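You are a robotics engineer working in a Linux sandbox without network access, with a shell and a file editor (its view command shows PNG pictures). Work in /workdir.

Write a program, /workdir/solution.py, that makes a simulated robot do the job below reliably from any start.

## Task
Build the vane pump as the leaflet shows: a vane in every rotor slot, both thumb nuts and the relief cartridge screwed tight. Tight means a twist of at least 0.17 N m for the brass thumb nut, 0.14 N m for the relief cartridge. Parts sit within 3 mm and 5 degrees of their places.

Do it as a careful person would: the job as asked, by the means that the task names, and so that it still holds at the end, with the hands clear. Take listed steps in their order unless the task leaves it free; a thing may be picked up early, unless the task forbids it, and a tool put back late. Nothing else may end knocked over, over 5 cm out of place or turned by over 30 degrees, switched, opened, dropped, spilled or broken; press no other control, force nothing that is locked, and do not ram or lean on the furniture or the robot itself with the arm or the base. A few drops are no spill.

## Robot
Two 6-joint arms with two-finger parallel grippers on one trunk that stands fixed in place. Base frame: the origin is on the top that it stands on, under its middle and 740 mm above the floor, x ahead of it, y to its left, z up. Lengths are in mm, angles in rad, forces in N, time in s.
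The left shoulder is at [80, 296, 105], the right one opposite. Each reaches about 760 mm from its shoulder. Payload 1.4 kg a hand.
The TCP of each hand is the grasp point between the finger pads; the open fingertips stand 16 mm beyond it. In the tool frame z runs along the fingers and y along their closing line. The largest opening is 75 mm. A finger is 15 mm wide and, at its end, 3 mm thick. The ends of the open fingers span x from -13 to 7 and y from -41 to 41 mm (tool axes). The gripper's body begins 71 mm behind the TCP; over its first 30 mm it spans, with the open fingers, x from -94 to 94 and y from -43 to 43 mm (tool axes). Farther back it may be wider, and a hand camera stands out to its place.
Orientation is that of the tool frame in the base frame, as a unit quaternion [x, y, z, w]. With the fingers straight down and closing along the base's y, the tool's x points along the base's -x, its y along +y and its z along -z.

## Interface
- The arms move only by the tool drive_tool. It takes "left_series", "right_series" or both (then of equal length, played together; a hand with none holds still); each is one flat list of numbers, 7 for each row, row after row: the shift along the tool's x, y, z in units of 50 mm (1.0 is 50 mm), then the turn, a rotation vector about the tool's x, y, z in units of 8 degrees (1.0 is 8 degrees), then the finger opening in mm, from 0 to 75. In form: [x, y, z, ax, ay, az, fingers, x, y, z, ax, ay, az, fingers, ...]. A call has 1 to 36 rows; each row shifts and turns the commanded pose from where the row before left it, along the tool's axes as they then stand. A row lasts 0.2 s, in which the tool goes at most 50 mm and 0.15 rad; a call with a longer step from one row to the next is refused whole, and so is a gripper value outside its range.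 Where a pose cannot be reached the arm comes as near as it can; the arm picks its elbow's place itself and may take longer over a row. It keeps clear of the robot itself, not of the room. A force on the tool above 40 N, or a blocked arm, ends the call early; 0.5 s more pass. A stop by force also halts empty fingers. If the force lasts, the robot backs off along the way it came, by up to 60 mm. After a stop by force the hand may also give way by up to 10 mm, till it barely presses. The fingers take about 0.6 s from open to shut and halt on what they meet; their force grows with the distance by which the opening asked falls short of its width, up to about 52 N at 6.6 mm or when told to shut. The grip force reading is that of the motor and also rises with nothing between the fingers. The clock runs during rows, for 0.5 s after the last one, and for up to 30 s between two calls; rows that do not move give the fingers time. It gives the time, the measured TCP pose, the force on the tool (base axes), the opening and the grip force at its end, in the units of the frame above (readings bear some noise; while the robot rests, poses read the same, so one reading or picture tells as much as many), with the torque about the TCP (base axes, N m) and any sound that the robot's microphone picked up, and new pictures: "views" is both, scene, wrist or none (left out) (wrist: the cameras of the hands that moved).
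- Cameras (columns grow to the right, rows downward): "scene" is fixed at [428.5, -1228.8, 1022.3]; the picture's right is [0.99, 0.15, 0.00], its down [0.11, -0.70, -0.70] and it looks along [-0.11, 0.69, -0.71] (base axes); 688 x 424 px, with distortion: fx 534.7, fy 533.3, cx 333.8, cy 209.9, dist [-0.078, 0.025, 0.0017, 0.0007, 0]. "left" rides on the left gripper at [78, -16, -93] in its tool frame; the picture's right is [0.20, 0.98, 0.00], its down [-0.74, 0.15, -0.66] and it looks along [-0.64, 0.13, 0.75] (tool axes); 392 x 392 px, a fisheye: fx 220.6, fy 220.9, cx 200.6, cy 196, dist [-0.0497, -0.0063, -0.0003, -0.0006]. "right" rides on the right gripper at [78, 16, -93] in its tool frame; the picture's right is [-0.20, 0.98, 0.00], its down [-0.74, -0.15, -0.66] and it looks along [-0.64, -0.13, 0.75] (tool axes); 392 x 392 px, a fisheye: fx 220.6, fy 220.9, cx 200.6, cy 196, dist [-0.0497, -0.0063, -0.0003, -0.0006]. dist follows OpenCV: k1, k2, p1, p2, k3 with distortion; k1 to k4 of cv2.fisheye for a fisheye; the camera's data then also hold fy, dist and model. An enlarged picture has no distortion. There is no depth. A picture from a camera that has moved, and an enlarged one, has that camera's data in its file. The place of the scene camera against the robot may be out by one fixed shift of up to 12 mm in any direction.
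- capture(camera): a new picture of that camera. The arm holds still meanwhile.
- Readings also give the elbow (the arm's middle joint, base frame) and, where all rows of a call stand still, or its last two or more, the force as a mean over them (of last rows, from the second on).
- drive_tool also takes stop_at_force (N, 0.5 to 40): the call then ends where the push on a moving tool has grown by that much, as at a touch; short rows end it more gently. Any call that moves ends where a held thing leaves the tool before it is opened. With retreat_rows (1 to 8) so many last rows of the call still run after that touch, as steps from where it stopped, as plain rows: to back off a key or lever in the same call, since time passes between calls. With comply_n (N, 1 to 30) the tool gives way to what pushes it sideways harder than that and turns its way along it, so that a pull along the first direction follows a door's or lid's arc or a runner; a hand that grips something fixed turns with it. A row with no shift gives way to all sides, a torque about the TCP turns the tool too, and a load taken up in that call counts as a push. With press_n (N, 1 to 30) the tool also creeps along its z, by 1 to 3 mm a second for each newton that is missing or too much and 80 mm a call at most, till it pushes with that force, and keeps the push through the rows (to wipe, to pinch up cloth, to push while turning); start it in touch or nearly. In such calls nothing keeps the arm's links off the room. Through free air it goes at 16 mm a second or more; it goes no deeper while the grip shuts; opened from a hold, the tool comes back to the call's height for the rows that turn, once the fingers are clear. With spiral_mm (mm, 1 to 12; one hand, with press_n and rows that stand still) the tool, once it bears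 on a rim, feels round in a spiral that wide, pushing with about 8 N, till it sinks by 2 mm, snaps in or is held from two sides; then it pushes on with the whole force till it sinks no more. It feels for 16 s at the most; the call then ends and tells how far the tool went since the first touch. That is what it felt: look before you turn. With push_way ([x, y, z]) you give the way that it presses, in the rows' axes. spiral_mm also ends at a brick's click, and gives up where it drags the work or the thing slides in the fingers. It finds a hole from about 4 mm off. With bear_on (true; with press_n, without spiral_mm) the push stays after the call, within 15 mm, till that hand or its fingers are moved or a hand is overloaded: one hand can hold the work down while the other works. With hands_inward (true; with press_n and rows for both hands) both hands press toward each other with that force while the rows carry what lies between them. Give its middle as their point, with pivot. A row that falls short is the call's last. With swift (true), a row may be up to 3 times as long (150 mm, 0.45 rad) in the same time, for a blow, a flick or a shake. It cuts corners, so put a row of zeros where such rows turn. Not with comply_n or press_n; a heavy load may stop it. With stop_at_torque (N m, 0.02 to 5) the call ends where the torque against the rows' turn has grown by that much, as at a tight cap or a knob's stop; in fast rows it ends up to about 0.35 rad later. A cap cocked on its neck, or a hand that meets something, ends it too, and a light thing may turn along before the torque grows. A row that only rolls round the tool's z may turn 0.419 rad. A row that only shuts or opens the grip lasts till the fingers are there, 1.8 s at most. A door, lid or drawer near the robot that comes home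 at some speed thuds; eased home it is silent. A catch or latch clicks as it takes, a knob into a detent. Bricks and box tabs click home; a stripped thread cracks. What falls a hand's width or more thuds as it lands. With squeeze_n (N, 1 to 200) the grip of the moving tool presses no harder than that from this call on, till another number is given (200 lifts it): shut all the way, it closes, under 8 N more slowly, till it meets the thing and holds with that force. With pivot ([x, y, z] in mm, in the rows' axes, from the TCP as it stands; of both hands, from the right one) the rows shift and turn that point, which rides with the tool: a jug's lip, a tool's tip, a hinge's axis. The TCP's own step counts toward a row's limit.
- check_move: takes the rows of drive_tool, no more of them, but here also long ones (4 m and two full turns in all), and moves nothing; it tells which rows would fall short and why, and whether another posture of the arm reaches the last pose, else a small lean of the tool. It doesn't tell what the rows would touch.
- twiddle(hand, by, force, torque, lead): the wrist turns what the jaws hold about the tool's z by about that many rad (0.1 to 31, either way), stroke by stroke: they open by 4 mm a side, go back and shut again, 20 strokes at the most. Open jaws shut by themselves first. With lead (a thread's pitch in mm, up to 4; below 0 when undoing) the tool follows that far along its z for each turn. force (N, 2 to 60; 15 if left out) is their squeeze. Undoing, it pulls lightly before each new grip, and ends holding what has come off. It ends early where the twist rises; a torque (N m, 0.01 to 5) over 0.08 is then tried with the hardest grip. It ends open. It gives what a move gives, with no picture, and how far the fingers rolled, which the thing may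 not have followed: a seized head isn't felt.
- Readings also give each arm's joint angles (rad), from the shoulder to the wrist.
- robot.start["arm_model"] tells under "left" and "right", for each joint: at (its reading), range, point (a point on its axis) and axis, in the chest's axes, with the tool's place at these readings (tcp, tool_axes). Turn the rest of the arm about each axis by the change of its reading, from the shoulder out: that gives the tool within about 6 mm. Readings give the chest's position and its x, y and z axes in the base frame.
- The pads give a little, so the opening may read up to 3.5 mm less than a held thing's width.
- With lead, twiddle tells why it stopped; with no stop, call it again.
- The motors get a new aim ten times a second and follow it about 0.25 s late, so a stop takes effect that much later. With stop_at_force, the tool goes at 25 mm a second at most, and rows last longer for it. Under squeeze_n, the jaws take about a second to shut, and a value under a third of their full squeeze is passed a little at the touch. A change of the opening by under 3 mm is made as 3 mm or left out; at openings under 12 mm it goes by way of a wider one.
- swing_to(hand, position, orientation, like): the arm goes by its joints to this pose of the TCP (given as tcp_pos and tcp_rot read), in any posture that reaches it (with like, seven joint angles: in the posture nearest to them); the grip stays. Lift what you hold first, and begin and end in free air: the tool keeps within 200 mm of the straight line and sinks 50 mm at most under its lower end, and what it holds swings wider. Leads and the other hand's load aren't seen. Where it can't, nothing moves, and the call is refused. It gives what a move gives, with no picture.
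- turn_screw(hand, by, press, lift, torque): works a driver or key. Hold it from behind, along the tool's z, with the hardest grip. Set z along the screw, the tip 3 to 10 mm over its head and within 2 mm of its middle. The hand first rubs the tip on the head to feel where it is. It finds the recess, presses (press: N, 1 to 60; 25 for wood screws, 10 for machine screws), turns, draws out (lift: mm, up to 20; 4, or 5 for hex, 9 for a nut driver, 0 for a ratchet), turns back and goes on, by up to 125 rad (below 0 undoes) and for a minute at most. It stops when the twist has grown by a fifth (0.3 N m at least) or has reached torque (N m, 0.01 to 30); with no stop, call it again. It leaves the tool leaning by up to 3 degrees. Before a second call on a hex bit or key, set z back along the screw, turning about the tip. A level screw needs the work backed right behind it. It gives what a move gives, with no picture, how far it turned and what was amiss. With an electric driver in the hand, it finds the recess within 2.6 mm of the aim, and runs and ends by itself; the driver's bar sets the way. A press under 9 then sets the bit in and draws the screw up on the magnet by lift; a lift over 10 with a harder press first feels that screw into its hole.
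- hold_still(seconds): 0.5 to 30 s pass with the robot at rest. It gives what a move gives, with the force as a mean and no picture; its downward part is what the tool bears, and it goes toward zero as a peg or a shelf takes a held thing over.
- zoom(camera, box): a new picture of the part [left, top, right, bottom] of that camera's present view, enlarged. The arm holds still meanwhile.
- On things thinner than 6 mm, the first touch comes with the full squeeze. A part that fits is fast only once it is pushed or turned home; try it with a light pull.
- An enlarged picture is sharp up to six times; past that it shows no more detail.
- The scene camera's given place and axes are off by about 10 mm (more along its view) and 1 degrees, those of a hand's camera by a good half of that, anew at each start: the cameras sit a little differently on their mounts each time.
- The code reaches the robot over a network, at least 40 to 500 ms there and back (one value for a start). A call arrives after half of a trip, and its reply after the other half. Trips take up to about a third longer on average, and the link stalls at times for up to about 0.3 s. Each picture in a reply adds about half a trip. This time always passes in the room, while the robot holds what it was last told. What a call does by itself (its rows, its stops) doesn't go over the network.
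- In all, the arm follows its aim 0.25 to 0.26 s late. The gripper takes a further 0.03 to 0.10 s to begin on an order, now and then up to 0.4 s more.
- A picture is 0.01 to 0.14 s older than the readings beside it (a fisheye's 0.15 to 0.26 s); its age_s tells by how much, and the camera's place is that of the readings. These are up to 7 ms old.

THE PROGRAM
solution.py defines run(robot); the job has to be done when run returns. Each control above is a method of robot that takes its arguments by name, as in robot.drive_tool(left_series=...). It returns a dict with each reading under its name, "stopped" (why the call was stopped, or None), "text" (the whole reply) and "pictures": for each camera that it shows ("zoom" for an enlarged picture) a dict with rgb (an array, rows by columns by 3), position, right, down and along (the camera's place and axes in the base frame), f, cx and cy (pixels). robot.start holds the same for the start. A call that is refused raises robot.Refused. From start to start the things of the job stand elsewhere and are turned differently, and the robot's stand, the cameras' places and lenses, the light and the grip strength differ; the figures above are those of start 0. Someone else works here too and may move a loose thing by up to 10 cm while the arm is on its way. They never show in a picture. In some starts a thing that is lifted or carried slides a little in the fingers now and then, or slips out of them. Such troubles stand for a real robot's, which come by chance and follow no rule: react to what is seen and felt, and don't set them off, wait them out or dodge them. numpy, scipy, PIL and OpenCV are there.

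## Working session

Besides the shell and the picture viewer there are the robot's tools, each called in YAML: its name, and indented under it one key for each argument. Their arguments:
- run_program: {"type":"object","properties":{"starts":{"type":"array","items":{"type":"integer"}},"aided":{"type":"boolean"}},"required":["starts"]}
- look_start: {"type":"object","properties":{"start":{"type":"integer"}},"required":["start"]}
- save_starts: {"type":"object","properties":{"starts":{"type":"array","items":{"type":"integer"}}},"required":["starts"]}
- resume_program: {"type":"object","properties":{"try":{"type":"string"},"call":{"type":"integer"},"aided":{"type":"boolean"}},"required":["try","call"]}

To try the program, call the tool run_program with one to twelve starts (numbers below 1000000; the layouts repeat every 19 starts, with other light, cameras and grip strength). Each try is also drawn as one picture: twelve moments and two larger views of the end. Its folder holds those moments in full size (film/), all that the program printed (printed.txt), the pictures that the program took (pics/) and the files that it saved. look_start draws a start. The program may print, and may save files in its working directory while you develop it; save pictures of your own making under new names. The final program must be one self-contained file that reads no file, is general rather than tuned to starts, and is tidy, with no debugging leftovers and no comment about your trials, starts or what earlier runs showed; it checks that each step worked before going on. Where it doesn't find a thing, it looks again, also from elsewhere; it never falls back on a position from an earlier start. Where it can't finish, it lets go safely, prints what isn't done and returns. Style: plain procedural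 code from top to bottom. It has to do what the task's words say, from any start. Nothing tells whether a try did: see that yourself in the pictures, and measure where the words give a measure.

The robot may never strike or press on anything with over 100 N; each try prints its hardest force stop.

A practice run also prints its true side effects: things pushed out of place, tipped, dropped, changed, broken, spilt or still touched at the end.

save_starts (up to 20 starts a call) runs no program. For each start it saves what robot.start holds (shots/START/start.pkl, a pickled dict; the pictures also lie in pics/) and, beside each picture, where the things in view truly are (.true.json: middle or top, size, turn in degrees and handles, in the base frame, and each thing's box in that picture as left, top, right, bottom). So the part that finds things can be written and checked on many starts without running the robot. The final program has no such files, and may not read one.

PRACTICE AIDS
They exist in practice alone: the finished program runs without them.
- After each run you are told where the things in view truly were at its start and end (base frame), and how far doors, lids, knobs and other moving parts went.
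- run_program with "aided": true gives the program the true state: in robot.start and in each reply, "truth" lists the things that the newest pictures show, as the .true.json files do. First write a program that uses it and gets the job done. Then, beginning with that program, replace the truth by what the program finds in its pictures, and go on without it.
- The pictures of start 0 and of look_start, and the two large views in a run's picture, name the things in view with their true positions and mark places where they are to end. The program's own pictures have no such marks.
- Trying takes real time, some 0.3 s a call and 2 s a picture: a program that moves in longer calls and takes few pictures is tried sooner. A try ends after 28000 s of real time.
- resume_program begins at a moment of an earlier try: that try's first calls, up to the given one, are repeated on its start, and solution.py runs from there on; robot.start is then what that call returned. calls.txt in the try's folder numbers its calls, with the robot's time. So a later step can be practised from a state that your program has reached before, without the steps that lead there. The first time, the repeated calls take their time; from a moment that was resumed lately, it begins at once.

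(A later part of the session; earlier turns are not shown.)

```bash
cd /workdir; cat src/f_look.py src/g_find.py
```

```text
# ---------------------------------------------------------------- taking pictures

def lens_pixels(lens, rays):
    """Where rays (x / z, y / z) fall in a camera's own, distorted picture."""
    K = np.array([[lens['f'], 0, lens['cx']], [0, lens['fy'], lens['cy']], [0, 0, 1]])
    rays = np.array(rays, float).reshape(1, -1, 2)
    if lens['model'] == 'fisheye':
        return cv2.fisheye.distortPoints(rays, K, np.array(lens['dist'], float))[0]
    points = np.c_[rays[0], np.ones(rays.shape[1])]
    return cv2.projectPoints(points, np.zeros(3), np.zeros(3), K, np.array(lens['dist'], float))[0][:, 0]


def lens_rays(lens, pixels):
    K = np.array([[lens['f'], 0, lens['cx']], [0, lens['fy'], lens['cy']], [0, 0, 1]])
    undistort = cv2.fisheye.undistortPoints if lens['model'] == 'fisheye' else cv2.undistortPoints
    return undistort(np.array(pixels, float).reshape(1, -1, 2), K, np.array(lens['dist'], float)).reshape(-1, 2)


def enlarge(name, lens, camera, points):
    """An enlarged picture of just that part of a camera's view in which the points lie."""
    d = moved(inv(camera), points)
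    rays = (d[:, :2] / np.maximum(d[:, 2:], 1)).clip(-1.9, 1.9)
    middle, half = (rays.min(0) + rays.max(0)) / 2, np.maximum(np.ptp(rays, axis=0) / 2, 0.05)
    if lens['model'] == 'fisheye':
        half = half.max()
    wanted = np.r_[middle - half, middle + half]
    last = np.array(lens['rgb'].shape[1::-1]) - 1.
    box = lens_pixels(lens, wanted).ravel()
    for _ in range(40):
        box = np.r_[box[:2].clip(0, last - 20), box[2:].clip(20, last)]
        got = lens_rays(lens, box[[[0, 1], [2, 1], [2, 3], [0, 3]]])
        box = box + 0.6 * lens['f'] * (np.arctan(wanted) - np.arctan(np.r_[got.min(0), got.max(0)]))
    low = box[:2].clip(0, last - 20)
    box = np.r_[low, box[2:].clip(low + 20, last)]
    reply = world.robot.zoom(camera=name, box=[float(x) for x in box])
    return make_view(reply['pictures']['zoom'], camera)


def look(arm, points, hand=None):
    """A picture of the points by the hand's camera; hand is the tool's pose in the points' frame."""
    return enlarge(arm.name, arm.lens, (hand_pose(arm) if hand is None else hand) @ arm.mount, points)


def box_points(T, size):
    return moved(T, np.array(list(product((-0.5, 0.5), repeat=3))) * size)


def calibrate_mount(arm):
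    """Finds where the hand's camera truly sits from the outlines of the fingers at two openings."""
    sights = []
    for opening in (25, 75):
        send(arm, [arm.aim] * 3, grip=opening)
        fingers = fingers_shape(arm.width)
        for y in (0,) if opening < 50 else (-42, 42):
            view = look(arm, box_points(shift(0, y, -5), (10, 55, 60)), np.eye(4))
            sights.append((view, fingers, ()))
    spread = (8, 5, 8, 0.006, 0.006, 0.006)
    along = arm.mount[:3, 2]
    fits = [fit(sights, shift(*(depth * along)), spread, (30, 20, 14, 10, 7, 5, 3, 2, 1.3, 0.9), np.eye(4))
            for depth in (0, 10, -10)]
    best = max(fits, key=lambda f: f.score)
    if best.score > 0.4:
        arm.mount = inv(best.T) @ arm.mount


# ---------------------------------------------------------------- learning the arms' errors
# world.belief holds the pump's x, y and yaw, then nine errors for each arm. Each sight of the pump,
# or of a thing that stands level on the table, corrects it.

ERROR_SPREAD = [0.025] * 6 + [0.0015, 0.003, 0.005]
MODEL_NOISE = np.diag([0.5, 0.5, 0.5, 0.003, 0.003, 0.003]) ** 2


def pump_pose(belief=None):
    x, y, yaw = (world.belief if belief is None else belief)[:3]
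    return shift(x, y) @ rot_z(yaw)


def levelled(T, z=0.):
    return shift(*T[:2, 3], z) @ rot_z(yaw_of(T))


def learn(arm, found, expected, rows=range(6)):
    """Corrects the belief by a fit made from the arm's present pose; expected(belief, T) is where the thing is."""
    in_hand, rows = inv(hand_pose(arm)) @ found.T, list(rows)
    if any(n >= len(rows) and distance(q, arm.read) < 60 for n, q in arm.lessons):
        return True

    def miss(belief):
        T = hand_pose(arm, belief) @ in_hand
        return twist(inv(expected(belief, T)) @ T)[rows]

    belief, P = world.belief, world.belief_cov
    noise = (4 * found.cov + MODEL_NOISE)[np.ix_(rows, rows)]
    for _ in range(3):
        now = miss(belief)
        H = np.array([(miss(belief + 1e-5 * e) - now) / 1e-5 for e in np.eye(len(belief))]).T
        surprise = now + H @ (world.belief - belief)
        weight = inv(H @ P @ H.T + noise)
        belief = world.belief - P @ H.T @ weight @ surprise
    if surprise @ weight @ surprise > 12 * len(rows):
        return False
    world.belief, world.belief_cov = belief, P - P @ H.T @ weight @ H @ P
    found.T = hand_pose(arm) @ in_hand
    arm.lessons.append((len(rows), arm.read))
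    return True


# ---------------------------------------------------------------- looking at things

def new_thing(kind, T, doubt):
    """doubt is how far (mm) the thing may be from T. A thing in a holder has its seat in the holder's frame."""
    thing = Record(kind=kind, T=T, doubt=doubt, rest=T[2, 3], in_hand=None, holder=None, seat=None, fitted=False,
                   seen_by=None)
    world.things.append(thing)
    return thing


def things_of(kind):
    return [thing for thing in world.things if thing.kind.name == kind.name]


def seen_at(arm, thing, T, doubt=0.):
    thing.T, thing.doubt, thing.seen_by = T, doubt, arm
    for other in world.things:
        if other.holder is thing:
            seen_at(arm, other, T @ other.seat, doubt)


def vanes_in(thing):
    """The vanes that stand in the thing, if it is their holder."""
    return [vane for vane in things_of(VANE) if thing in things_of(HOLDER) and vane.holder is thing and vane.in_hand is None]


def screens_for(arm, thing=None):
    """The shapes that may hide the thing from the hand's camera."""
    hand = hand_pose(arm)
    if arm.held is not None:
        arm.held.T = hand @ arm.held.in_hand
    others = [t for t in world.things if t not in (thing, *vanes_in(thing)) and t.kind is not COVER and t.doubt < 12]
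    screens = [placed(hand, fingers_shape(arm.width))]
    for other in others:  # the ring's solid has no bore, so it is kept below the top of the rotor in it
        over = max(0., (other.T - thing.T)[2, 3]) if other.kind is RING and thing in fitted(ROTOR) else 0.
        screens.append(placed(shift(0, 0, -2.5 * other.fitted - over) @ other.T, unmarked(other.kind.shape)))
    return screens


def points_of(thing, grow=0.):
    corners = corners_of(thing.kind.shape)
    return moved(thing.T, np.vstack([corners + grow * way for way in np.r_[np.eye(3), -np.eye(3)]]))


def view_joints(arm, point, away, lean=0., side=0., roll=0.):
    """The joint angles from which the camera sees the point from so far away, if they are free."""
    bearing = np.arctan2(*(point - arm.base)[1::-1])
    in_tool = arm.mount[:3, 3] + away * unit(np.array([-0.5, 0.1 * arm.side, 0.86]))
    T = shift(*point) @ rot_z(bearing) @ rot_y(-lean) @ rot_x(side) @ rot_z(roll) @ DOWN @ shift(*-in_tool)
    q = joints_for(arm, T)
    if slack(arm, q) < 0.01 + arm.doubt / 300 or gaps(arm, q, room_for(arm)).min() < MARGIN:
        return None
    tall = [placed(t.T, unmarked(t.kind.shape)) for t in world.things
            if t.kind is LEAFLET or t.kind is PUMP and norm(point[:2] - t.T[:2, 3]) > 60]
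    return None if hidden((T @ arm.mount)[:3, 3], np.array([point]), joined(*tall).solids)[0] else q


def go_to_view(arm, point, away, rolls=(0, 0.8, -0.8, 1.6, -1.6)):
    """Brings the camera to about so far from the point, as upright as it can. Tells whether it could."""
    for farther, lean, roll in product((1, 1.2, 1.5, 1.9, 2.4), (0, 0.15, 0.3, 0.5, 0.7), rolls):
        q = view_joints(arm, point, away * farther, lean, 0, roll)
        if q is not None and route(arm, q) is not None:
            travel(arm, q)
            return True
    return False


def merit(found, length):
    """The score of a fit, less if not so long a stretch of its edges shows."""
    return found.score * min(found.length / length, 1)


def best_fit(sights, starts, spread, widths=(5, 3, 2, 1.3, 0.9, 0.7), length=1.):
    return max((fit(sights, T, spread, widths) for T in starts), key=lambda found: merit(found, length))


def sight_pump(arm):
    """Measures where the pump is against the hand, and learns from it. Tells whether it was seen."""
    pump = world.pump
    pump.T = pump_pose()
    view = look(arm, points_of(pump, 3 + min(pump.doubt + arm.doubt, 25)))
    screens = screens_for(arm, pump)
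    sights, T = [(view, PUMP.shape, screens)], pump_pose()
    found = fit(sights, T, (4, 4, 4, 0.03, 0.03, 0.03), (8, 5, 3, 2, 1.3, 0.9, 0.7))
    if found.score < 0.33 or arm.doubt > 3:
        starts = [U for z in (0, -arm.doubt / 3, arm.doubt / 3)
                  for _, U in search(view, PUMP.shape, shift(0, 0, z) @ T, 15 + pump.doubt + arm.doubt,
                                     np.arange(-3, 4) * 2.5 * DEG, 1.5, screens, 1)]
        found = best_fit(sights, starts + [found.T], (10, 10, 15, 0.06, 0.06, 0.06), (14, 10, 7, 5, 3, 2, 1.3, 0.9, 0.7))
    note('pump', arm, view, found, T)
    if found.score < 0.25 or not learn(arm, found, lambda belief, T: pump_pose(belief)):
        return False
    seen_at(arm, pump, found.T)
    arm.doubt /= 3
    return True


def colours_at(view, T, points):
    return sample(view.rgb, project(view, moved(T, points))).astype(float)


def vane_shows(view, T, in_pocket):
    """Whether the picture is brick red where the top of a vane at T would be. By a pocket, a dark red will do."""
    red, green, blue = np.median(colours_at(view, T, list(product((-4, -2, 0, 2, 4), (-0.7, 0, 0.7), (23.5,)))), axis=0)
    note('red', red - 2 * green + blue, (red + 4) / (green + 4))
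    return red + 4 > 1.17 * (green + 4) if in_pocket else red - 2 * green + blue > 10


def sight_thing(arm, thing, radius=10., turn=0.1, view=None):
    """Measures a thing that stands level on the table or in its holder. Tells whether it is there."""
    if thing in vanes_in(thing.holder):
        view = look(arm, points_of(thing, 38))
        return sight_thing(arm, thing.holder, radius, turn / 2, view) and vane_shows(view, thing.T, True)
    kind, T = thing.kind, levelled(thing.T, thing.T[2, 3] if thing.seen_by is arm else thing.rest)
    view = view or look(arm, points_of(thing, radius))
    shape, screens = joined(kind.shape, *[placed(vane.seat, VANE.shape) for vane in vanes_in(thing)]), screens_for(arm, thing)
    grain = max(0.3, 1.5 * norm(view.T[:3, 3] - T[:3, 3]) / view.f)
    steps = int(min(turn, kind.period / 2) * kind.radius / (2 * grain))
    turns = np.arange(-steps, steps + 1) * 2 * grain / kind.radius
    starts = [U @ spin for _, U in search(view, shape, T, radius, turns, grain, screens, 2) for spin in kind.spins]
    spread = (3, 3, 2.5, 0.1 if kind is LYING_CARTRIDGE else 0.012, 0.012, 0.1)
    found = best_fit([(view, shape, screens)], starts, spread, (7, 5, 3, 2, 1.3, 0.9, 0.7))
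    note(kind.name, arm, view, found, thing.T)
    if found.score < 0.22:
        return False
    if kind is LYING_CARTRIDGE:
        found.T = found.T @ rot_x(-np.arctan2(found.T[2, 1], found.T[2, 2]))
    found.T = found.T @ rot_z(kind.period * round(wrap(yaw_of(T) - yaw_of(found.T)) / kind.period))
    if thing.rest is not None:
        learn(arm, found, lambda belief, T: levelled(T, thing.rest), (2, 4) if kind.upright else (2, 3, 4))
    seen_at(arm, thing, found.T, max(0., (norm((view.T - T)[:3, 3]) - 220) / 35))
    for twin in things_of(kind):
        if twin is not thing and twin.holder is None and norm((twin.T - thing.T)[:3, 3]) < kind.radius + twin.doubt:
            world.things.remove(twin)
    return True


def lose(thing):
    """Forgets a thing and what it holds, so that it is looked for again."""
    world.things = [other for other in world.things if thing not in (other, other.holder)]
    world.last_seen = thing.T[:3, 3] * [1, 1, 0]
    if thing.holder is not None and thing.holder.kind is HOLDER:
        thing.holder.doubt = 10.


def sight_or_lose(arm, thing, radius, turn=0.1):
    if not sight_thing(arm, thing, radius, turn):
        if not thing.fitted:
            lose(thing)
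        raise Trouble('the %s is not where it was' % thing.kind.name)


def holds(arm):
    """Whether the thing that was taken still keeps the fingers apart."""
    return arm.width > 0.5 * arm.held.gripped


def sight_held(arm, known=True, least=0.1):
    """Measures how the held thing sits in the fingers; the fit has to score at least least.

    If that is known, it is taken to sit as before or to have slid down, unless another pose fits clearly better.
    """
    if not holds(arm):
        raise Trouble('the %s has slipped out' % arm.held.kind.name)
    thing, hand = arm.held, hand_pose(arm)
    thing.T = hand @ thing.in_hand
    pads = hand @ shift(0, 0, 12) @ rot_y(np.arctan2(-hand[2, 0], -hand[2, 2]))
    view = look(arm, points_of(thing, 5))
    fingers = [placed(hand, fingers_shape(arm.width))]
    sights = [[(view, placed(inv(pads) @ thing.T @ spin, thing.kind.shape), fingers)] for spin in thing.kind.spins]
    widths, spread = (10, 7, 5, 3, 2, 1.3, 0.9, 0.7), (1.5, 0.5, 1.5, 0.015, 0.06, 0.03)
    length = 0.75 * fit(sights[0], pads, spread, (0.7,)).length + 1
    fits = [(0., best_fit(sight, [pads @ shift(x, 0, x) for x in (0, 1.5, -1.5)], spread, widths, length)) for sight in sights]
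    for sight, z in product(sights if known else (), (0, 2, 4, 6)):
        fits.append((0.06 if z else 0.08, fit(sight, pads @ shift(0, 0, z), (0.1, 0.1, 0.7, 0.002, 0.004, 0.002))))
    if max(found.score for _, found in fits) < 0.3 or abs(arm.width - thing.gripped) > 2:
        far = [pads @ shift(x, 0, z) @ rot_y(a) for x, z, a in product((-4, 0, 4), (0, 4, 8), (-0.2, 0, 0.2))]
        far += [pads @ rot_z(a) for a in (-0.36, -0.18, 0.18, 0.36) if thing.kind is not VANE]
        rough = best_fit(sights[0], far, (3, 0.5, 3, 0.06, 0.15, 0.1), (20, 14) + widths, length)
        fits += [(-0.08, fit(sight, rough.T, spread, widths)) for sight in sights]
    found = max(fits, key=lambda pair: pair[0] + merit(pair[1], length))[1]
    T = found.T @ inv(pads) @ thing.T
    note('held ' + thing.kind.name, arm, view, Record(T=T, score=found.score, length=found.length), thing.T)
    if found.score < least:
        raise Trouble('the %s does not sit in the fingers as it should' % thing.kind.name)
    thing.T, thing.in_hand, thing.gripped = T, inv(hand) @ T, arm.width


def calibrate_arm(arm):
    """Looks at the pump from several sides."""
    middle = moved(world.pump.T, (20, 0, 40))
    for away, side, roll in ((300, 0, 0), (260, 0, 1.1), (250, 0.2, -1.1), (240, -0.2, 0.3), (235, 0, 1.9), (235, 0, -1.9)):
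        q = next((q for lean in (0, 0.15, 0.3, 0.5, 0.7) for far in (1, 1.3)
                  if (q := view_joints(arm, middle, away * far, lean, side, roll)) is not None), None)
        if q is not None and route(arm, q) is not None:
            travel(arm, q)
            sight_pump(arm)
    if arm.doubt > 10:
        raise Trouble('the %s camera does not see the pump' % arm.name)


def note(*_):
    pass


# ---------------------------------------------------------------- finding things

def blobs(mask, least):
    """The area and middle of each patch of the mask, largest first."""
    _, _, stats, middles = cv2.connectedComponentsWithStats(mask.astype(np.uint8))
    return [(stats[k, 4], middles[k]) for k in np.argsort(-stats[:, 4]) if k and stats[k, 4] > least]


def pumps_in(view, screens):
    """Fits the pump to each blue patch that lies before the robot."""
    centre, grain = np.array([350., 0.]), 4.
    rgb, real = top_view(view, centre, 400, 30, grain)
    r, g, b = np.moveaxis(rgb.astype(float), 2, 0)
    blue = cv2.morphologyEx((real & (b > 1.6 * r + 6) & (b > g)).astype(np.uint8), cv2.MORPH_CLOSE, np.ones((3, 3)))
    places = [centre + middle * grain - 400 for area, middle in blobs(blue, 60) if area < 2500]
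    return [best_fit([(view, PUMP.shape, screens)],
                     [T for _, T in search(view, PUMP.shape, shift(*p), 60, np.arange(48) * 7.5 * DEG, 2.5, screens)],
                     (20, 20, 15, 0.04, 0.04, 0.1), (5, 3, 2, 1.3, 0.9)) for p in places[:4]]


def leaflet_in(view, screens, T, radius):
    starts = [U for x in (-radius, radius) for _, U in
              search(view, LEAFLET.shape, T @ shift(x / 2), radius, np.arange(-7, 8) * 3 * DEG, 4., screens)]
    return best_fit([(view, LEAFLET.shape, screens)], starts, (20, 20, 10, 0.02, 0.02, 0.1), (6, 4, 3, 2, 1.5))


def wide_view(arm):
    camera = hand_pose(arm) @ arm.mount
    return look(arm, moved(camera, np.c_[rectangle(190, 190), np.full(4, 100)]))


def scene_view(points):
    return enlarge('scene', world.scene, camera_pose(world.scene), points)


def find_pump_and_leaflet():
    """Looks over the bench with all three cameras, with the arms drawn in."""
    for ahead in (0, 250, -250):
        sights = []
        for arm in world.arms:
            travel(arm, tucked(np.arctan2(ahead - arm.base[1], 320)))
        for arm in world.arms:
            sights.append((wide_view(arm), screens_for(arm)))
        sights.append((scene_view(box_points(shift(450, ahead, 130), (500, 700, 260))), []))
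        pumps = [found for view, screens in sights for found in pumps_in(view, screens) if found.length > 250]
        pump = max(pumps, key=lambda found: found.score, default=None)
        if pump is None or pump.score < 0.26:
            continue
        leaflets = [leaflet_in(view, screens, levelled(pump.T) @ shift(0, 210), 80) for view, screens in sights]
        note('first', sights, pumps, leaflets)
        leaflet = max(leaflets, key=lambda found: merit(found, 800))
        if leaflet.score > 0.2:
            world.belief[:3] = *pump.T[:2, 3], yaw_of(pump.T)
            world.pump = new_thing(PUMP, pump_pose(), 30.)
            world.leaflet = new_thing(LEAFLET, levelled(leaflet.T), 40.)
            return
    raise Trouble('the pump and its leaflet were not found')


def sight_leaflet(arm):
    leaflet = world.leaflet
    travel(arm, survey_joints(np.arctan2(*(leaflet.T[:3, 3] - arm.base)[1::-1]), True))
    view = wide_view(arm)
    found = leaflet_in(view, screens_for(arm, leaflet), leaflet.T, 40)
    note('leaflet', arm, view, found, leaflet.T)
    if found.score > 0.2:
        leaflet.T, leaflet.doubt = levelled(found.T), 10.


# What is looked for on the bench: the kind, how many there are, the least score of its fit, the area
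# (mm²) of its patch, and by how much that is redder, bluer and brighter than the bench (as logarithms).
SOUGHT = [(PLATE, 1, 0.3, (1200, 7000), lambda red, blue, light: (red > 0.12) & (blue < -0.12)),
          (NUT, 2, 0.23, (130, 1400), lambda red, blue, light: (red > 0.1) & (blue < -0.17)),
          (LYING_CARTRIDGE, 1, 0.28, (130, 2200), lambda red, blue, light: (red > 0.55) & (blue > -0.2)),
          (HOLDER, 1, 0.39, (5000, 17000), lambda red, blue, light: (red > 0.07) & (blue > -0.2)),
          (BLOCK, 1, 0.52, (1200, 5000), lambda red, blue, light: (red > 0.07) & (blue > 0.02) & (light > 0.05)),
          (RING, 1, 0.38, (1800, 11000), lambda red, blue, light: (red < 0.3) & (light < -0.5)),
          (ROTOR, 1, 0.36, (600, 4500), lambda red, blue, light: (red > 0.04) & (red < 0.35) & (blue > 0.02) | (light < -0.45)),
          (COVER, 1, 0.37, (1200, 7500), lambda red, blue, light: (blue - red > 0.1) & (light > -0.6))]
BENCH, CELL = 700, 3.5  # the half width of the bench as it is mapped round an arm, and the map's grain


def survey_joints(swing, far):
    return np.array([swing, -0.4, 1.4, 1.42, 0, 0]) if far else tucked(swing)


def missing(kind):
    number = next(number for sought, number, *_ in SOUGHT if sought.name == kind.name)
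    return number - len(things_of(kind))


def bench_map(arm, view):
    """The places of the bench as this view shows them from above, their tints, and which of them show."""
    centre = view.T[:2, 3] + 300 * unit(view.T[:2, 2])
    rgb, real = top_view(view, centre, BENCH, 10, CELL)
    ticks = (np.arange(len(real)) - len(real) // 2) * CELL
    places = np.dstack([*np.meshgrid(centre[0] + ticks, centre[1] + ticks), np.full(real.shape, 10.)])
    real &= (project(view, places)[..., 1] < 0.7 * len(view.rgb)) & (norm(places - view.T[:3, 3], axis=2) < 950)
    real &= np.min([norm(places - a.base, axis=2) for a in world.arms], axis=0) < 850
    tall = [placed(t.T, unmarked(t.kind.shape)) for t in world.things if t.kind in (PUMP, LEAFLET) or t.fitted]
    behind = np.zeros_like(real)
    behind[real] = hidden(view.T[:3, 3], places[real] - 6 * UP, joined(screens_for(arm)[0], *tall).solids)
    real &= cv2.dilate(behind.astype(np.uint8), np.ones((5, 5))) == 0
    filled = np.where(real[..., None], rgb, np.median(rgb[real], axis=0) if real.any() else 0).astype(np.uint8)
    bench = cv2.medianBlur(filled, 61) + 6.
    red, green, blue = np.moveaxis(np.log((filled + 6.) / bench), 2, 0)
    return places, (red - green, blue - green, green), real & (bench[..., 1] > 1.02 * bench[..., ::2].max(2))


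def identify(arm, kind, place):
    """Fits a thing of this kind, turned any way, to an enlarged picture of the place."""
    T, radius = shift(*place[:2], kind.rest), 12 + kind.radius / 3
    view = look(arm, box_points(shift(*place), (2 * kind.radius + radius, 2 * kind.radius + radius, 30)))
    screens = screens_for(arm)
    grain = max(kind.radius / 50, 1.5 * norm(view.T[:3, 3] - place) / view.f)
    turns = np.arange(0, kind.period, 2 * grain / kind.radius)
    starts = [U @ spin for _, U in search(view, kind.shape, T, radius, turns, grain, screens) for spin in kind.spins]
    spread = (5, 5, 3 + arm.doubt / 3, 0.1 if kind.upright else 0.02, 0.02, 0.1)
    found = best_fit([(view, kind.shape, screens)], starts, spread, (7, 5, 3, 2, 1.3, 0.9, 0.7))
    note('? ' + kind.name, arm, view, found, T)
    return view, found


def spot_things(arm):
    """Looks for the missing things from where the arm is."""
    wide = wide_view(arm)
    note('wide', arm, wide, Record(T=np.eye(4), score=0, length=0), np.eye(4))
    places, tints, real = bench_map(arm, wide)
    for kind, _, score, (least, most), has_tint in SOUGHT:
        mask = cv2.morphologyEx((has_tint(*tints) & real).astype(np.uint8), cv2.MORPH_CLOSE, np.ones((3, 3)))
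        mask = cv2.morphologyEx(mask, cv2.MORPH_OPEN, np.ones((2, 2)))
        for area, middle in blobs(mask, least / CELL ** 2):
            place = places[round(middle[1]), round(middle[0])]
            taken = any(norm(t.T[:2, 3] - place[:2]) < 0.5 * t.kind.radius + 12 + 25 * (t.kind is kind)
                        for t in world.things[2:])
            if area * CELL ** 2 > most or taken or not missing(kind):
                continue
            view, found = identify(arm, kind, place)
            if found.score > score and found.length > 150:
                doubt = 2 + arm.doubt + norm(view.T[:3, 3] - place) / 50
                new_thing(kind, levelled(found.T, kind.rest), doubt)


def survey(arm, kinds):
    """Looks all round till none of these kinds is missing."""
    for far, swing in product((False, True), (0.3, -0.5, -1.3, -2., 1.1)):
        q = survey_joints(arm.side * swing, far)
        if any(map(missing, kinds)) and gaps(arm, q, room_for(arm)).min() > MARGIN and route(arm, q) is not None:
            travel(arm, q)
            spot_things(arm)


def count_vanes(arm, holder):
    """Notes the vanes that stand in the holder. It looks from more sides while some are missing."""
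    for rolls in ((0, 0.8, -0.8), (1.6, 0.8), (-1.6, -0.8)):
        if (len(things_of(VANE)) < 8 and go_to_view(arm, holder.T[:3, 3], 230, rolls)
                and sight_thing(arm, holder, 20, 0.1)):
            view = look(arm, points_of(holder, 20))
            for S in IN_POCKET:
                known = any(np.allclose(S[:, 3], vane.seat[:, 3]) for vane in vanes_in(holder))
                if not known and vane_shows(view, holder.T @ S, True):
                    vane = new_thing(VANE, holder.T @ S, 0.)
                    vane.holder, vane.seat, vane.rest, vane.seen_by = holder, S, S[2, 3], arm


def prepare(robot):
    world.robot, world.things, world.last_seen, world.scene = robot, [], None, robot.start['pictures']['scene']
    world.belief = np.r_[np.zeros(3), np.tile(np.r_[np.zeros(8), 0.01], 2)]
    world.belief_cov = np.diag(np.r_[40, 40, 0.1, ERROR_SPREAD, ERROR_SPREAD] ** 2)
    world.arms = [new_arm('left', 1, robot.start), new_arm('right', -1, robot.start)]
    take_reading(robot.start)


def ready_arms():
    for arm in world.arms:
        travel(arm, raised(arm, true_joints(arm), 25))
        travel(arm, tucked(arm.read[0]))
        calibrate_mount(arm)
```

```bash
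cd /workdir; cat src/h_hand.py src/i_job.py
```

```text
# ---------------------------------------------------------------- taking hold and letting go
# A grasp holds G, the tool's pose in the frame of the thing, the thing's width there, and a price.

TILTS = np.array([0, 10, -10, 20, -20, 28, -28, 35, -35, 40, -40, 44, -44]) * DEG


def opening_for(width, spare):
    return min(75., max(13., width + 2 * spare))


def grasps_of(kind, tilts=TILTS, makeshift=False):
    """Grasps, each with a price for being tilted or off the thing's middle line."""
    grips = kind.makeshift if makeshift else [(0, turn, kind.width) for turn in kind.turns]
    return [Record(G=shift(x, 0, kind.tip + 5.7 * abs(sin(tilt))) @ rot_z(turn) @ DOWN @ rot_y(tilt) @ shift(0, 0, -16),
                   price=0.3 * (tilt != 0) + abs(x) / 20 + abs(wrap(turn, PI)) * (kind.turns is FLANKS),
                   width=width, seat=None)
            for (x, turn, width), tilt in product(grips, tilts)]


def strain(arm, poses, least):
    """A price for the postures that these tool poses call for; None if a joint has less than least to spare."""
    price = 0
    for T in poses:
        q = joints_for(arm, T) if T[2, 2] < -0.5 else [np.nan]
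        spare = slack(arm, q)
        if spare < least:
            return None
        failed = sum(distance(q, bad) < 40 for bad in arm.failures)
        price = max(price, 0.1 * abs(q[5]) + 6 * max(0, 0.06 - spare) + max(0, 0.7 - q[2]) + 2 * (PI - tilt_of(T)) + failed)
    return price


def cheapest(arm, options, spare, but, least, hover=False):
    """Yields those options in which the arm clears the table, and all else by least, the cheapest first.

    The fingers are open by spare on each side. With least below zero, a joint may be at its stop.
    """
    priced = [(strain(arm, option.poses, 0.012 if least > 0 else -0.008), option) for option in options]
    rooms = {width: room_for(arm, opening_for(width, spare), but, 0) for width in {option.width for option in options}}
    for price, option in sorted(((p + option.price, option) for p, option in priced if p is not None), key=lambda o: o[0]):
        postures = [joints_for(arm, T) for T in option.poses] + [backed(arm, option.poses[0])] * hover
        free = np.min([gaps(arm, q, rooms[option.width]) for q in postures], axis=0)
        if free[0] < min(least, 0.3) or free[1:].min() < least:
            continue
        from_robot = gaps(arm, postures[0], rooms[option.width], 5)[[1, 2, 3, -1]].min()
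        if from_robot > 55 or permitted(arm, option.poses[0], opening_for(option.width, spare)):
            yield Record(price=price, G=option.G, width=option.width, seat=option.seat)


def takes(arm, thing, T, grasps):
    """Yields the grasps by which the arm can take the thing when it is at T."""
    T = T if thing.rest is None else levelled(T, thing.rest)
    options = [Record(**vars(g), poses=[T @ g.G, T @ g.G @ shift(0, 0, -22), shift(0, 0, 14) @ T @ g.G]) for g in grasps]
    return cheapest(arm, options, 7, [thing, thing.holder], 3, hover=True)


def puts(arm, thing, seats, rise, grasps, least=0.5):
    """Yields the grasps and seats for which the arm can lower the thing from rise onto the seat."""
    heights = [shift(0, 0, h) for h in np.linspace(thing.kind.drop, rise, 3)]
    options = [Record(G=g.G, price=g.price, width=g.width, seat=seat, poses=[H @ seat @ g.G for H in heights])
               for g, seat in product(grasps, seats)]
    return cheapest(arm, options, 4, [thing] + things_of(HOLDER) * (thing.kind is VANE), least)


def present_grasp(arm):
    return Record(G=inv(arm.held.in_hand), width=arm.held.gripped + 1, price=0)


def park(arm):
    """Draws the arm in and turns it away from the other."""
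    for swing in (0.5, 0.9, 0.1, 1.3):
        q = tucked(arm.side * swing)
        if distance(q, true_joints(arm)) < 25:
            return
        if gaps(arm, q, room_for(arm)).min() > MARGIN and route(arm, q) is not None:
            return travel(arm, q)


def pick(arm, thing, grasp):
    """Takes the thing by the grasp and lifts it."""
    name, G = thing.kind.name, grasp.G
    anchor(arm)
    arm.failures.append(joints_for(arm, thing.T @ G))
    travel(arm, backed(arm, thing.T @ G), opening_for(grasp.width, 7))
    before = thing.T
    sight_or_lose(arm, thing, 8 + thing.doubt)
    if norm((thing.T - before)[:2, 3]) > 9 and not any(takes(arm, thing, thing.T, [grasp])):
        raise Trouble('the %s lies otherwise than it seemed' % name)
    T = thing.T @ G
    line(arm, T @ shift(0, 0, -22), 12)
    line(arm, shift(0, 0, 2) @ T, 7, start=T @ shift(0, 0, -22))
    sight_or_lose(arm, thing, 4, 0.04)
    T = thing.T @ G
    miss = settle(arm, joints_for(arm, T), (0, 0, 14), (1.3, 0.9, 0.025, 0.025))
    if miss > 3:
        raise Trouble('the fingers did not get round the ' + name)
    set_grip(arm, 0, squeeze_n=200)
    in_hand = inv(hand_pose(arm)) @ thing.T
    note('picked', name, 'miss %.1f' % miss, twist(in_hand @ G), 'width', arm.width, world.reply[arm.name + '_gripper_force'])
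    if abs(arm.width - grasp.width + 1) > min(2 + grasp.width / 12, 0.5 * grasp.width):
        thing.doubt = 15.
        raise Trouble('the fingers did not close on the ' + name)
    arm.held, thing.gripped, thing.in_hand, thing.holder = thing, arm.width, shift(0, -in_hand[1, 3]) @ in_hand, None
    if thing.rest is None:
        line(arm, shift(0, 0, thing.kind.entry + 10) @ T, 5)
    else:
        line(arm, shift(0, 0, 14) @ T, 5)
        line(arm, tool_pose(arm, backed(arm, T, 12)), 15)
    sight_held(arm, known=False, least=0.2)
    arm.failures.pop()


def release(arm):
    """Notes that the held thing is no longer in the hand, and returns it."""
    thing, arm.held = arm.held, None
    thing.T, thing.in_hand = hand_pose(arm) @ thing.in_hand, None
    return thing


def lift(arm, rise):
    line(arm, tool_pose(arm, raised(arm, true_joints(arm), rise)), 8)


def let_go(arm, rise):
    """Opens the fingers a little and draws them up and away."""
    width = release(arm).gripped + 1
    send(arm, [arm.read + arm.bias])
    set_grip(arm, opening_for(width, 4))
    lift(arm, rise)


def height_over(arm, seat):
    return (hand_pose(arm) @ arm.held.in_hand)[2, 3] - seat[2, 3]


def dip_step(arm, q, depth):
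    """The step from the joint angles q that lowers the held thing by depth.

    The shoulder does it alone, which leaves the thing in line; close to the base the wrist has to help.
    """
    frames = link_poses(arm, q)
    point = (frames[6] @ arm.held.in_hand @ arm.held.kind.turned)[:3, 3]
    J = np.array([np.cross(F[:3, 1], point - F[:3, 3]) for F in (frames[1], frames[3])]).T
    steep = norm(J[:2, 0]) < -0.36 * J[2, 0]
    shoulder, wrist = (-depth / J[2, 0], 0) if steep else np.linalg.lstsq(J, -depth * UP, rcond=None)[0]
    return np.array([0, shoulder, 0, wrist, 0, 0])


def dip(arm, depth):
    return nudge(arm, dip_step(arm, true_joints(arm), depth), rows=4)


def dip_till_borne(arm, seat):
    stalls = 0
    while stalls < 2 and (before := height_over(arm, seat)) > -7:
        dip(arm, 6 + 3 * stalls)
        stalls = stalls + 1 if before - height_over(arm, seat) < 2.5 else 0
        note('dip', before, height_over(arm, seat), world.reply[arm.name + '_contact_force'])


def lower_to(arm, seat, height, step=5.):
    """Moves the held thing straight up or down to that height over its seat."""
    tool = seat @ inv(arm.held.in_hand)
    line(arm, shift(0, 0, height) @ tool, step, start=shift(0, 0, height_over(arm, seat)) @ tool)


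def carry_over(arm, seat, height):
    arm.held.holder = None
    travel(arm, joints_for(arm, shift(0, 0, height) @ seat @ inv(arm.held.in_hand)))


def line_up(arm, seat, height, gap):
    """Brings the held thing to where a dip by gap leaves it so high over its seat."""
    T = shift(0, 0, height) @ seat @ inv(arm.held.in_hand)
    q = joints_for(arm, T)
    if slack(arm, q) < -0.015:
        raise Trouble('the seat of the %s is out of reach' % arm.held.kind.name)
    q -= dip_step(arm, q, gap)
    if distance(q, true_joints(arm)) > 9:
        line(arm, tool_pose(arm, q), 5)
    return settle(arm, q, (arm.held.in_hand @ arm.held.kind.turned)[:3, 3], arm.held.kind.tolerance)


def sight_seat(arm, holder, S):
    """Measures anew where the place S of the holder's frame is, from higher up if need be."""
    for _ in range(3):
        if sight_pump(arm) if holder is world.pump else sight_thing(arm, holder, 5):
            return holder.T @ S
        lift(arm, 20)
    raise Trouble('the %s does not show' % holder.kind.name)


def offer(arm, holder, S, entry):
    """Lines the held thing up over the holder's seat S and dips it past the height entry. Returns the seat."""
    arm.held.holder, arm.held.seat = holder, S
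    for _ in range(4):
        sight_held(arm)
        seat, before = sight_seat(arm, holder, S), arm.read
        miss = line_up(arm, seat, entry, 3.5)
        note('lined', 'miss %.1f' % miss, twist(inv(seat) @ hand_pose(arm) @ arm.held.in_hand), 'moved %.1f' % distance(before, arm.read))
        if distance(before, arm.read) < 1.5:
            break
    if miss > 4:
        raise Trouble('the %s does not come in line with its seat' % arm.held.kind.name)
    dip(arm, height_over(arm, seat) - entry + 6)
    note('dipped', twist(inv(seat) @ hand_pose(arm) @ arm.held.in_hand), 'entry', entry, world.reply[arm.name + '_contact_force'])
    return seat


def insert(arm, holder, S, entry, depth):
    """Brings the held thing into its seat, from the height entry down to depth.

    Tells whether it has gone in. If not, it is lifted again.
    """
    seat, last = offer(arm, holder, S, entry), entry - 0.5
    while depth + 2.3 < (height := height_over(arm, seat)) < last - 1:
        if entry - depth < 11:
            dip(arm, height - depth + 1.5)
        else:
            lower_to(arm, seat, max(height - 15, depth - 1.5))
        note('lowered', twist(inv(seat) @ hand_pose(arm) @ arm.held.in_hand), world.reply[arm.name + '_contact_force'])
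        last = height
    if height > depth + 2.3:
        lower_to(arm, seat, entry + 9)
    return height <= depth + 2.3


def set_down(arm, seat):
    """Puts the held thing on the table, or a vane into a pocket of the holder."""
    thing = arm.held
    carry_over(arm, seat, 30)
    if thing.kind is VANE:
        holder = things_of(HOLDER)[0]
        S = inv(holder.T) @ seat
        if not any(insert(arm, holder, S, 8, 0) for _ in range(3)):
            raise Trouble('the vane does not go into a pocket')
    else:
        sight_held(arm, least=0)
        lower_to(arm, seat, 8, 8)
        dip_till_borne(arm, seat)
    note('set down', twist(inv(seat) @ hand_pose(arm) @ thing.in_hand))
    let_go(arm, 30)
    thing.rest, thing.doubt, thing.seen_by = seat[2, 3], 3., arm


def free_seats(arm, thing):
    """Yields, for each free place that is well within this arm's reach, the ways the thing may stand there."""
    if thing.kind is VANE:
        for holder, S in product(things_of(HOLDER), IN_POCKET):
            if all(norm((holder.T @ S - vane.T)[:3, 3]) > 15 or vane is arm.held for vane in things_of(VANE)):
                yield [holder.T @ S, holder.T @ S @ rot_z(PI)]
        return
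    planes = room_for(arm, but=[thing]).planes
    for r, a in product((300, 260, 340, 220, 380, 420), np.arange(80, -50, -10) * DEG):
        spot = np.r_[arm.base[:2] + r * np.array([cos(a), -arm.side * sin(a)]), thing.kind.rest]
        if (spot @ planes[:3] + planes[3]).reshape(-1, len(BEARINGS)).max(1)[1:].min() > thing.kind.radius + 25:
            yield [shift(*spot) @ rot_z(yaw) for yaw in np.arange(0, 2 * PI, PI / 4 if thing.kind.period < PI else PI / 8)]


def put_back(arm):
    """Sets the held thing down at a free place nearby."""
    thing, here = arm.held, hand_pose(arm)[:2, 3]
    for seats in sorted(free_seats(arm, thing), key=lambda seats: norm(seats[0][:2, 3] - here)):
        for put in puts(arm, thing, seats, 30, [present_grasp(arm)], -1):
            if route(arm, joints_for(arm, shift(0, 0, 30) @ put.seat @ put.G)) is not None:
                return set_down(arm, put.seat)
    raise Trouble('there is no place to put the %s down' % thing.kind.name)


# ---------------------------------------------------------------- fetching parts

PRESS = 40.  # the soft arm presses with a few newtons when it is sent so far below what it touches


def loose(kind):
    return [thing for thing in things_of(kind) if not thing.fitted]


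def make_way(arm):
    """Parks the other arm, and lets this one learn its errors if it hasn't yet."""
    park(other_arm(arm))
    if arm.doubt > 10:
        calibrate_arm(arm)


def look_for(kind):
    """The loose things of this kind. If none is known, it looks where a thing was last lost, and then all round."""
    for arm, all_round in product((world.main, world.helper), (False, True)):
        if not loose(kind):
            make_way(arm)
            if all_round:
                survey(arm, [kind])
            elif world.last_seen is not None and go_to_view(arm, world.last_seen, 330):
                spot_things(arm)
    if not loose(kind):
        raise Trouble('the %s is nowhere to be seen' % kind.name)
    return loose(kind)


def approach(arm, thing):
    """Makes sure where the thing and its neighbours are before the hand comes near. Tells whether it could."""
    if thing.seen_by is arm and thing.doubt < 4:
        return True
    make_way(arm)
    if not go_to_view(arm, thing.T[:3, 3], 230):
        return False
    if not sight_thing(arm, thing, 25 + thing.doubt, 0.2):
        if norm((hand_pose(arm) @ arm.mount - thing.T)[:3, 3]) > 370:
            return False
        lose(thing)
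        raise Trouble('the %s is not where it was' % thing.kind.name)
    for other in world.things[2:]:
        if other.doubt > 4 and other.holder is None and norm((other.T - thing.T)[:2, 3]) < 90 + other.kind.radius:
            sight_thing(arm, other, 15 + other.doubt, 0.2)
    return True


def onward_grasps(thing, holder, seats):
    """The grasps by which the main arm can bring the thing onto one of the holder's seats."""
    seats, grasps = [holder.T @ S for S in seats], grasps_of(thing.kind, (0,) if thing.kind is NUT else TILTS)
    return [put for grasp in grasps for put in islice(puts(world.main, thing, seats, thing.kind.entry + 12, [grasp]), 1)]


def plan_relay(mover, thing, onward, makeshift):
    """How the mover is to take the thing and set it down, so that the main arm can use one of the grasps onward."""
    grasps = list(islice(takes(mover, thing, thing.T, grasps_of(thing.kind, TILTS, makeshift)), 8))
    plans = []
    for seats in free_seats(world.main, thing) if grasps else ():
        for put in islice(puts(mover, thing, seats, 30, grasps, 8), 24):
            for take in islice(takes(world.main, thing, put.seat, onward), 1):
                plans.append(Record(price=put.price + take.price + 0.6 * (mover is world.helper), mover=mover, put=put))
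        if len(plans) > 20:
            break
    return min(plans, key=lambda plan: plan.price, default=None)


def fingertips_on(arm, thing, lean, roll):
    """The tool's pose for the shut fingertips to touch the middle of the thing's top."""
    top = thing.T[:3, 3] + corners_of(thing.kind.shape)[:, 2].max() * UP
    bearing = np.arctan2(*(top - arm.base)[1::-1])
    return shift(*top) @ rot_z(bearing) @ rot_y(-lean) @ rot_z(roll) @ DOWN @ shift(0, 0, -16)


def drag(arm, thing):
    """Draws a thing that is too far to grip toward the arm, by pressing on its top. Tells whether it could try."""
    room = room_for(arm, 0, [thing], 0)
    pull = shift(*(-90 * unit((thing.T[:3, 3] - arm.base) * [1, 1, 0])))
    for lean, roll in product(np.arange(0.5, 1.1, 0.05), (0, 1.2, -1.2, 1.57, -1.57)):
        T = fingertips_on(arm, thing, lean, roll)
        postures = [joints_for(arm, U @ T) for U in (shift(0, 0, 45), np.eye(4), pull)]
        if all(slack(arm, q) > 0.15 and gaps(arm, q, room).min() > 4 for q in postures):
            break
    else:
        return False
    note('drag', lean, roll, postures[1])
    make_way(arm)
    anchor(arm)
    travel(arm, postures[0], 0)
    sight_or_lose(arm, thing, 8 + thing.doubt)
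    T = fingertips_on(arm, thing, lean, roll)
    line(arm, shift(0, 0, 8) @ T, 8)
    line(arm, shift(0, 0, -PRESS) @ T, 4, start=shift(0, 0, 8) @ T)
    note('pressed', twist(inv(T) @ hand_pose(arm)), world.reply[arm.name + '_contact_force'])
    line(arm, pull @ shift(0, 0, -PRESS) @ T, 5, start=shift(0, 0, -PRESS) @ T)
    note('dragged', twist(inv(pull @ T) @ hand_pose(arm)), world.reply[arm.name + '_contact_force'])
    line(arm, pull @ shift(0, 0, 45) @ T, 8, start=pull @ shift(0, 0, -PRESS) @ T)
    thing.T, thing.doubt = blend(thing.T, pull @ thing.T, 0.6), 25.
    return True


def relay(thing, onward):
    """Has one of the arms move the thing to where the main arm can take it by one of the grasps onward."""
    for makeshift in (False, True):
        for arm in world.arms:
            park(arm)
        plans = [plan_relay(mover, thing, onward, makeshift) for mover in world.arms]
        for mover in [plan.mover for plan in sorted(filter(None, plans), key=lambda plan: plan.price)]:
            approach(mover, thing.holder or thing)
            plan = plan_relay(mover, thing, onward, makeshift)
            if plan:
                note('relay', thing.kind.name, mover.name, 'tilt', 180 - tilt_of(plan.put.G) / DEG, plan.put.width, joints_for(mover, thing.T @ plan.put.G), plan.put.seat[:3, 3])
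                pick(mover, thing, plan.put)
                set_down(mover, plan.put.seat)
                return make_way(world.main)
    nearest = min(world.arms, key=lambda arm: norm(thing.T[:3, 3] - arm.base))
    if norm(thing.T[:3, 3] - nearest.base) > 560 and thing.holder is None and drag(nearest, thing):
        return
    if thing.seen_by is world.helper or not approach(world.helper, thing.holder or thing):
        raise Trouble('no arm can fetch the ' + thing.kind.name)


def fetch(thing, holder, seats):
    """Gets the thing into the main hand, by a grasp that serves for one of the holder's seats."""
    arm = world.main
    make_way(arm)
    onward = onward_grasps(thing, holder, seats)
    for _ in range(4):
        if thing.seen_by is not world.helper or any(takes(arm, thing, thing.T, onward)):
            approach(arm, thing.holder or thing)
        for take in takes(arm, thing, thing.T, onward):
            note('plan', thing.kind.name, 'tilt', 180 - tilt_of(take.G) / DEG, joints_for(arm, thing.T @ take.G), joints_for(arm, take.seat @ take.G))
            make_way(arm)
            return pick(arm, thing, take)
        relay(thing, onward)
    raise Trouble('the %s does not come within reach' % thing.kind.name)


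# ---------------------------------------------------------------- fitting parts

def fitted(kind):
    return [thing for thing in things_of(kind) if thing.fitted]


def fitted_at(kind, S):
    return next((thing for thing in fitted(kind) if norm((thing.seat - S)[:2, 3]) < 5), None)


def vane_height(view, seat):
    """How far a vane stands out of its slot, judged by how long it looks."""
    x, _, z = moved(inv(seat), view.T[:3, 3]) - 24 * UP
    along = np.arange(-18, 18, 0.25)
    red = colours_at(view, seat, [(a, 0, 23.7) for a in along]) @ [1, -2, 1]
    beyond = along[red < 0.6 * np.median(red[abs(along) < 3])]
    return (beyond[beyond > 0].min(initial=18) - beyond[beyond < 0].max(initial=-18) - 11) * z / max(abs(x), 0.3 * z)


def height_on_seat(thing):
    """Measures how high over its seat the thing sits. It is lost if it isn't there."""
    arm, kind = world.main, thing.kind
    seat = sight_seat(arm, thing.holder, thing.seat)
    view = look(arm, np.r_[points_of(thing, 4), points_of(thing, 4) + kind.entry * UP])
    if kind is VANE:
        found = Record(T=shift(0, 0, max(vane_height(view, seat), 0)) @ seat, score=vane_shows(view, seat, False), length=0)
    else:
        starts = [shift(0, 0, h) @ seat @ spin for h in np.arange(0, kind.entry + 2, 2.5) for spin in kind.spins]
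        found = best_fit([(view, kind.shape, screens_for(arm, thing))], starts, (1.5, 0.7, 2, 0.02, 0.02, 0.03))
    note('seated ' + kind.name, arm, view, found, seat)
    if found.score < 0.28:
        lose(thing)
        raise Trouble('the %s is not on its seat' % kind.name)
    thing.T, thing.rest = found.T, None
    return (inv(seat) @ found.T)[2, 3]


def leave_on_seat():
    """Lets the held thing go and checks that it sits on its seat. If it sits too high, it counts as loose."""
    thing = world.main.held
    let_go(world.main, 22 + thing.kind.entry / 2)
    thing.kind, thing.seat = thing.kind.upright or thing.kind, thing.seat @ thing.kind.turned
    height = height_on_seat(thing)
    if height > thing.kind.proud:
        thing.holder = None
        raise Trouble('the %s has stuck %.0f mm over its seat' % (thing.kind.name, height))
    thing.fitted = True


def fit_part(thing, holder, seats):
    """Fetches the thing and puts it on one of the holder's seats."""
    arm, kind = world.main, thing.kind
    seats = [S @ inv(kind.turned) for S in seats]
    fetch(thing, holder, seats)
    for _ in range(6):
        put = next(puts(arm, thing, [holder.T @ S for S in seats], kind.entry + 12, [present_grasp(arm)], -1), None)
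        if put is None:
            raise Trouble('the %s cannot be fitted as it sits in the fingers' % kind.name)
        S = min(seats, key=lambda S: norm(holder.T @ S - put.seat))
        carry_over(arm, put.seat, kind.entry + 12)
        if insert(arm, holder, S, kind.entry, kind.drop):
            return leave_on_seat()
        if kind is ROTOR:  # its square bore fits the shaft only at every second slot
            seats = [S @ rot_z(a) for a in (-PI / 4, PI / 4)]
    raise Trouble('the %s does not go into its place' % kind.name)


def stack(kind, height):
    """Puts a part on the pump at that height, over the studs or the shaft."""
    if not fitted(kind):
        fit_part(look_for(kind)[0], world.pump, [shift(0, 0, height) @ rot_z(a) for a in np.arange(0, 6, kind.period)])


def loose_vanes():
    """The vanes that are still to be fitted."""
    if not loose(VANE):
        holder = look_for(HOLDER)[0]
        holder.doubt = max(holder.doubt, 5)
        for arm in (world.main, world.helper):
            if not loose(VANE) and approach(arm, holder):
                count_vanes(arm, holder)
    if not loose(VANE):
        raise Trouble('no more vanes are to be seen')
    return loose(VANE)


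def fit_vane(number):
    """Puts a vane into one of the rotor's empty slots, so that the others stay easy to fill."""
    if len(fitted(VANE)) >= number:
        return
    rotor, vanes = fitted(ROTOR)[0], loose_vanes()
    vanes = [vane for vane in vanes if vane.rest is None] or vanes
    slots = [[S, S @ rot_z(PI)] for S in IN_SLOT if not fitted_at(VANE, S)]
    slots = [seats for seats in slots if vanes[0].rest is not None or norm((seats[0] - vanes[0].seat)[:2, 3]) < 5]
    make_way(world.main)
    onward = [onward_grasps(vanes[0], rotor, seats) for seats in slots]
    best = [[next(takes(world.main, vane, vane.T, grasps), None) for grasps in onward] for vane in vanes]
    prices = np.array([[take.price if take else 99 for take in row] for row in best])
    i, j = min(zip(*linear_sum_assignment(prices)), key=lambda pair: prices[pair])
    fit_part(vanes[i], rotor, slots[j])
```

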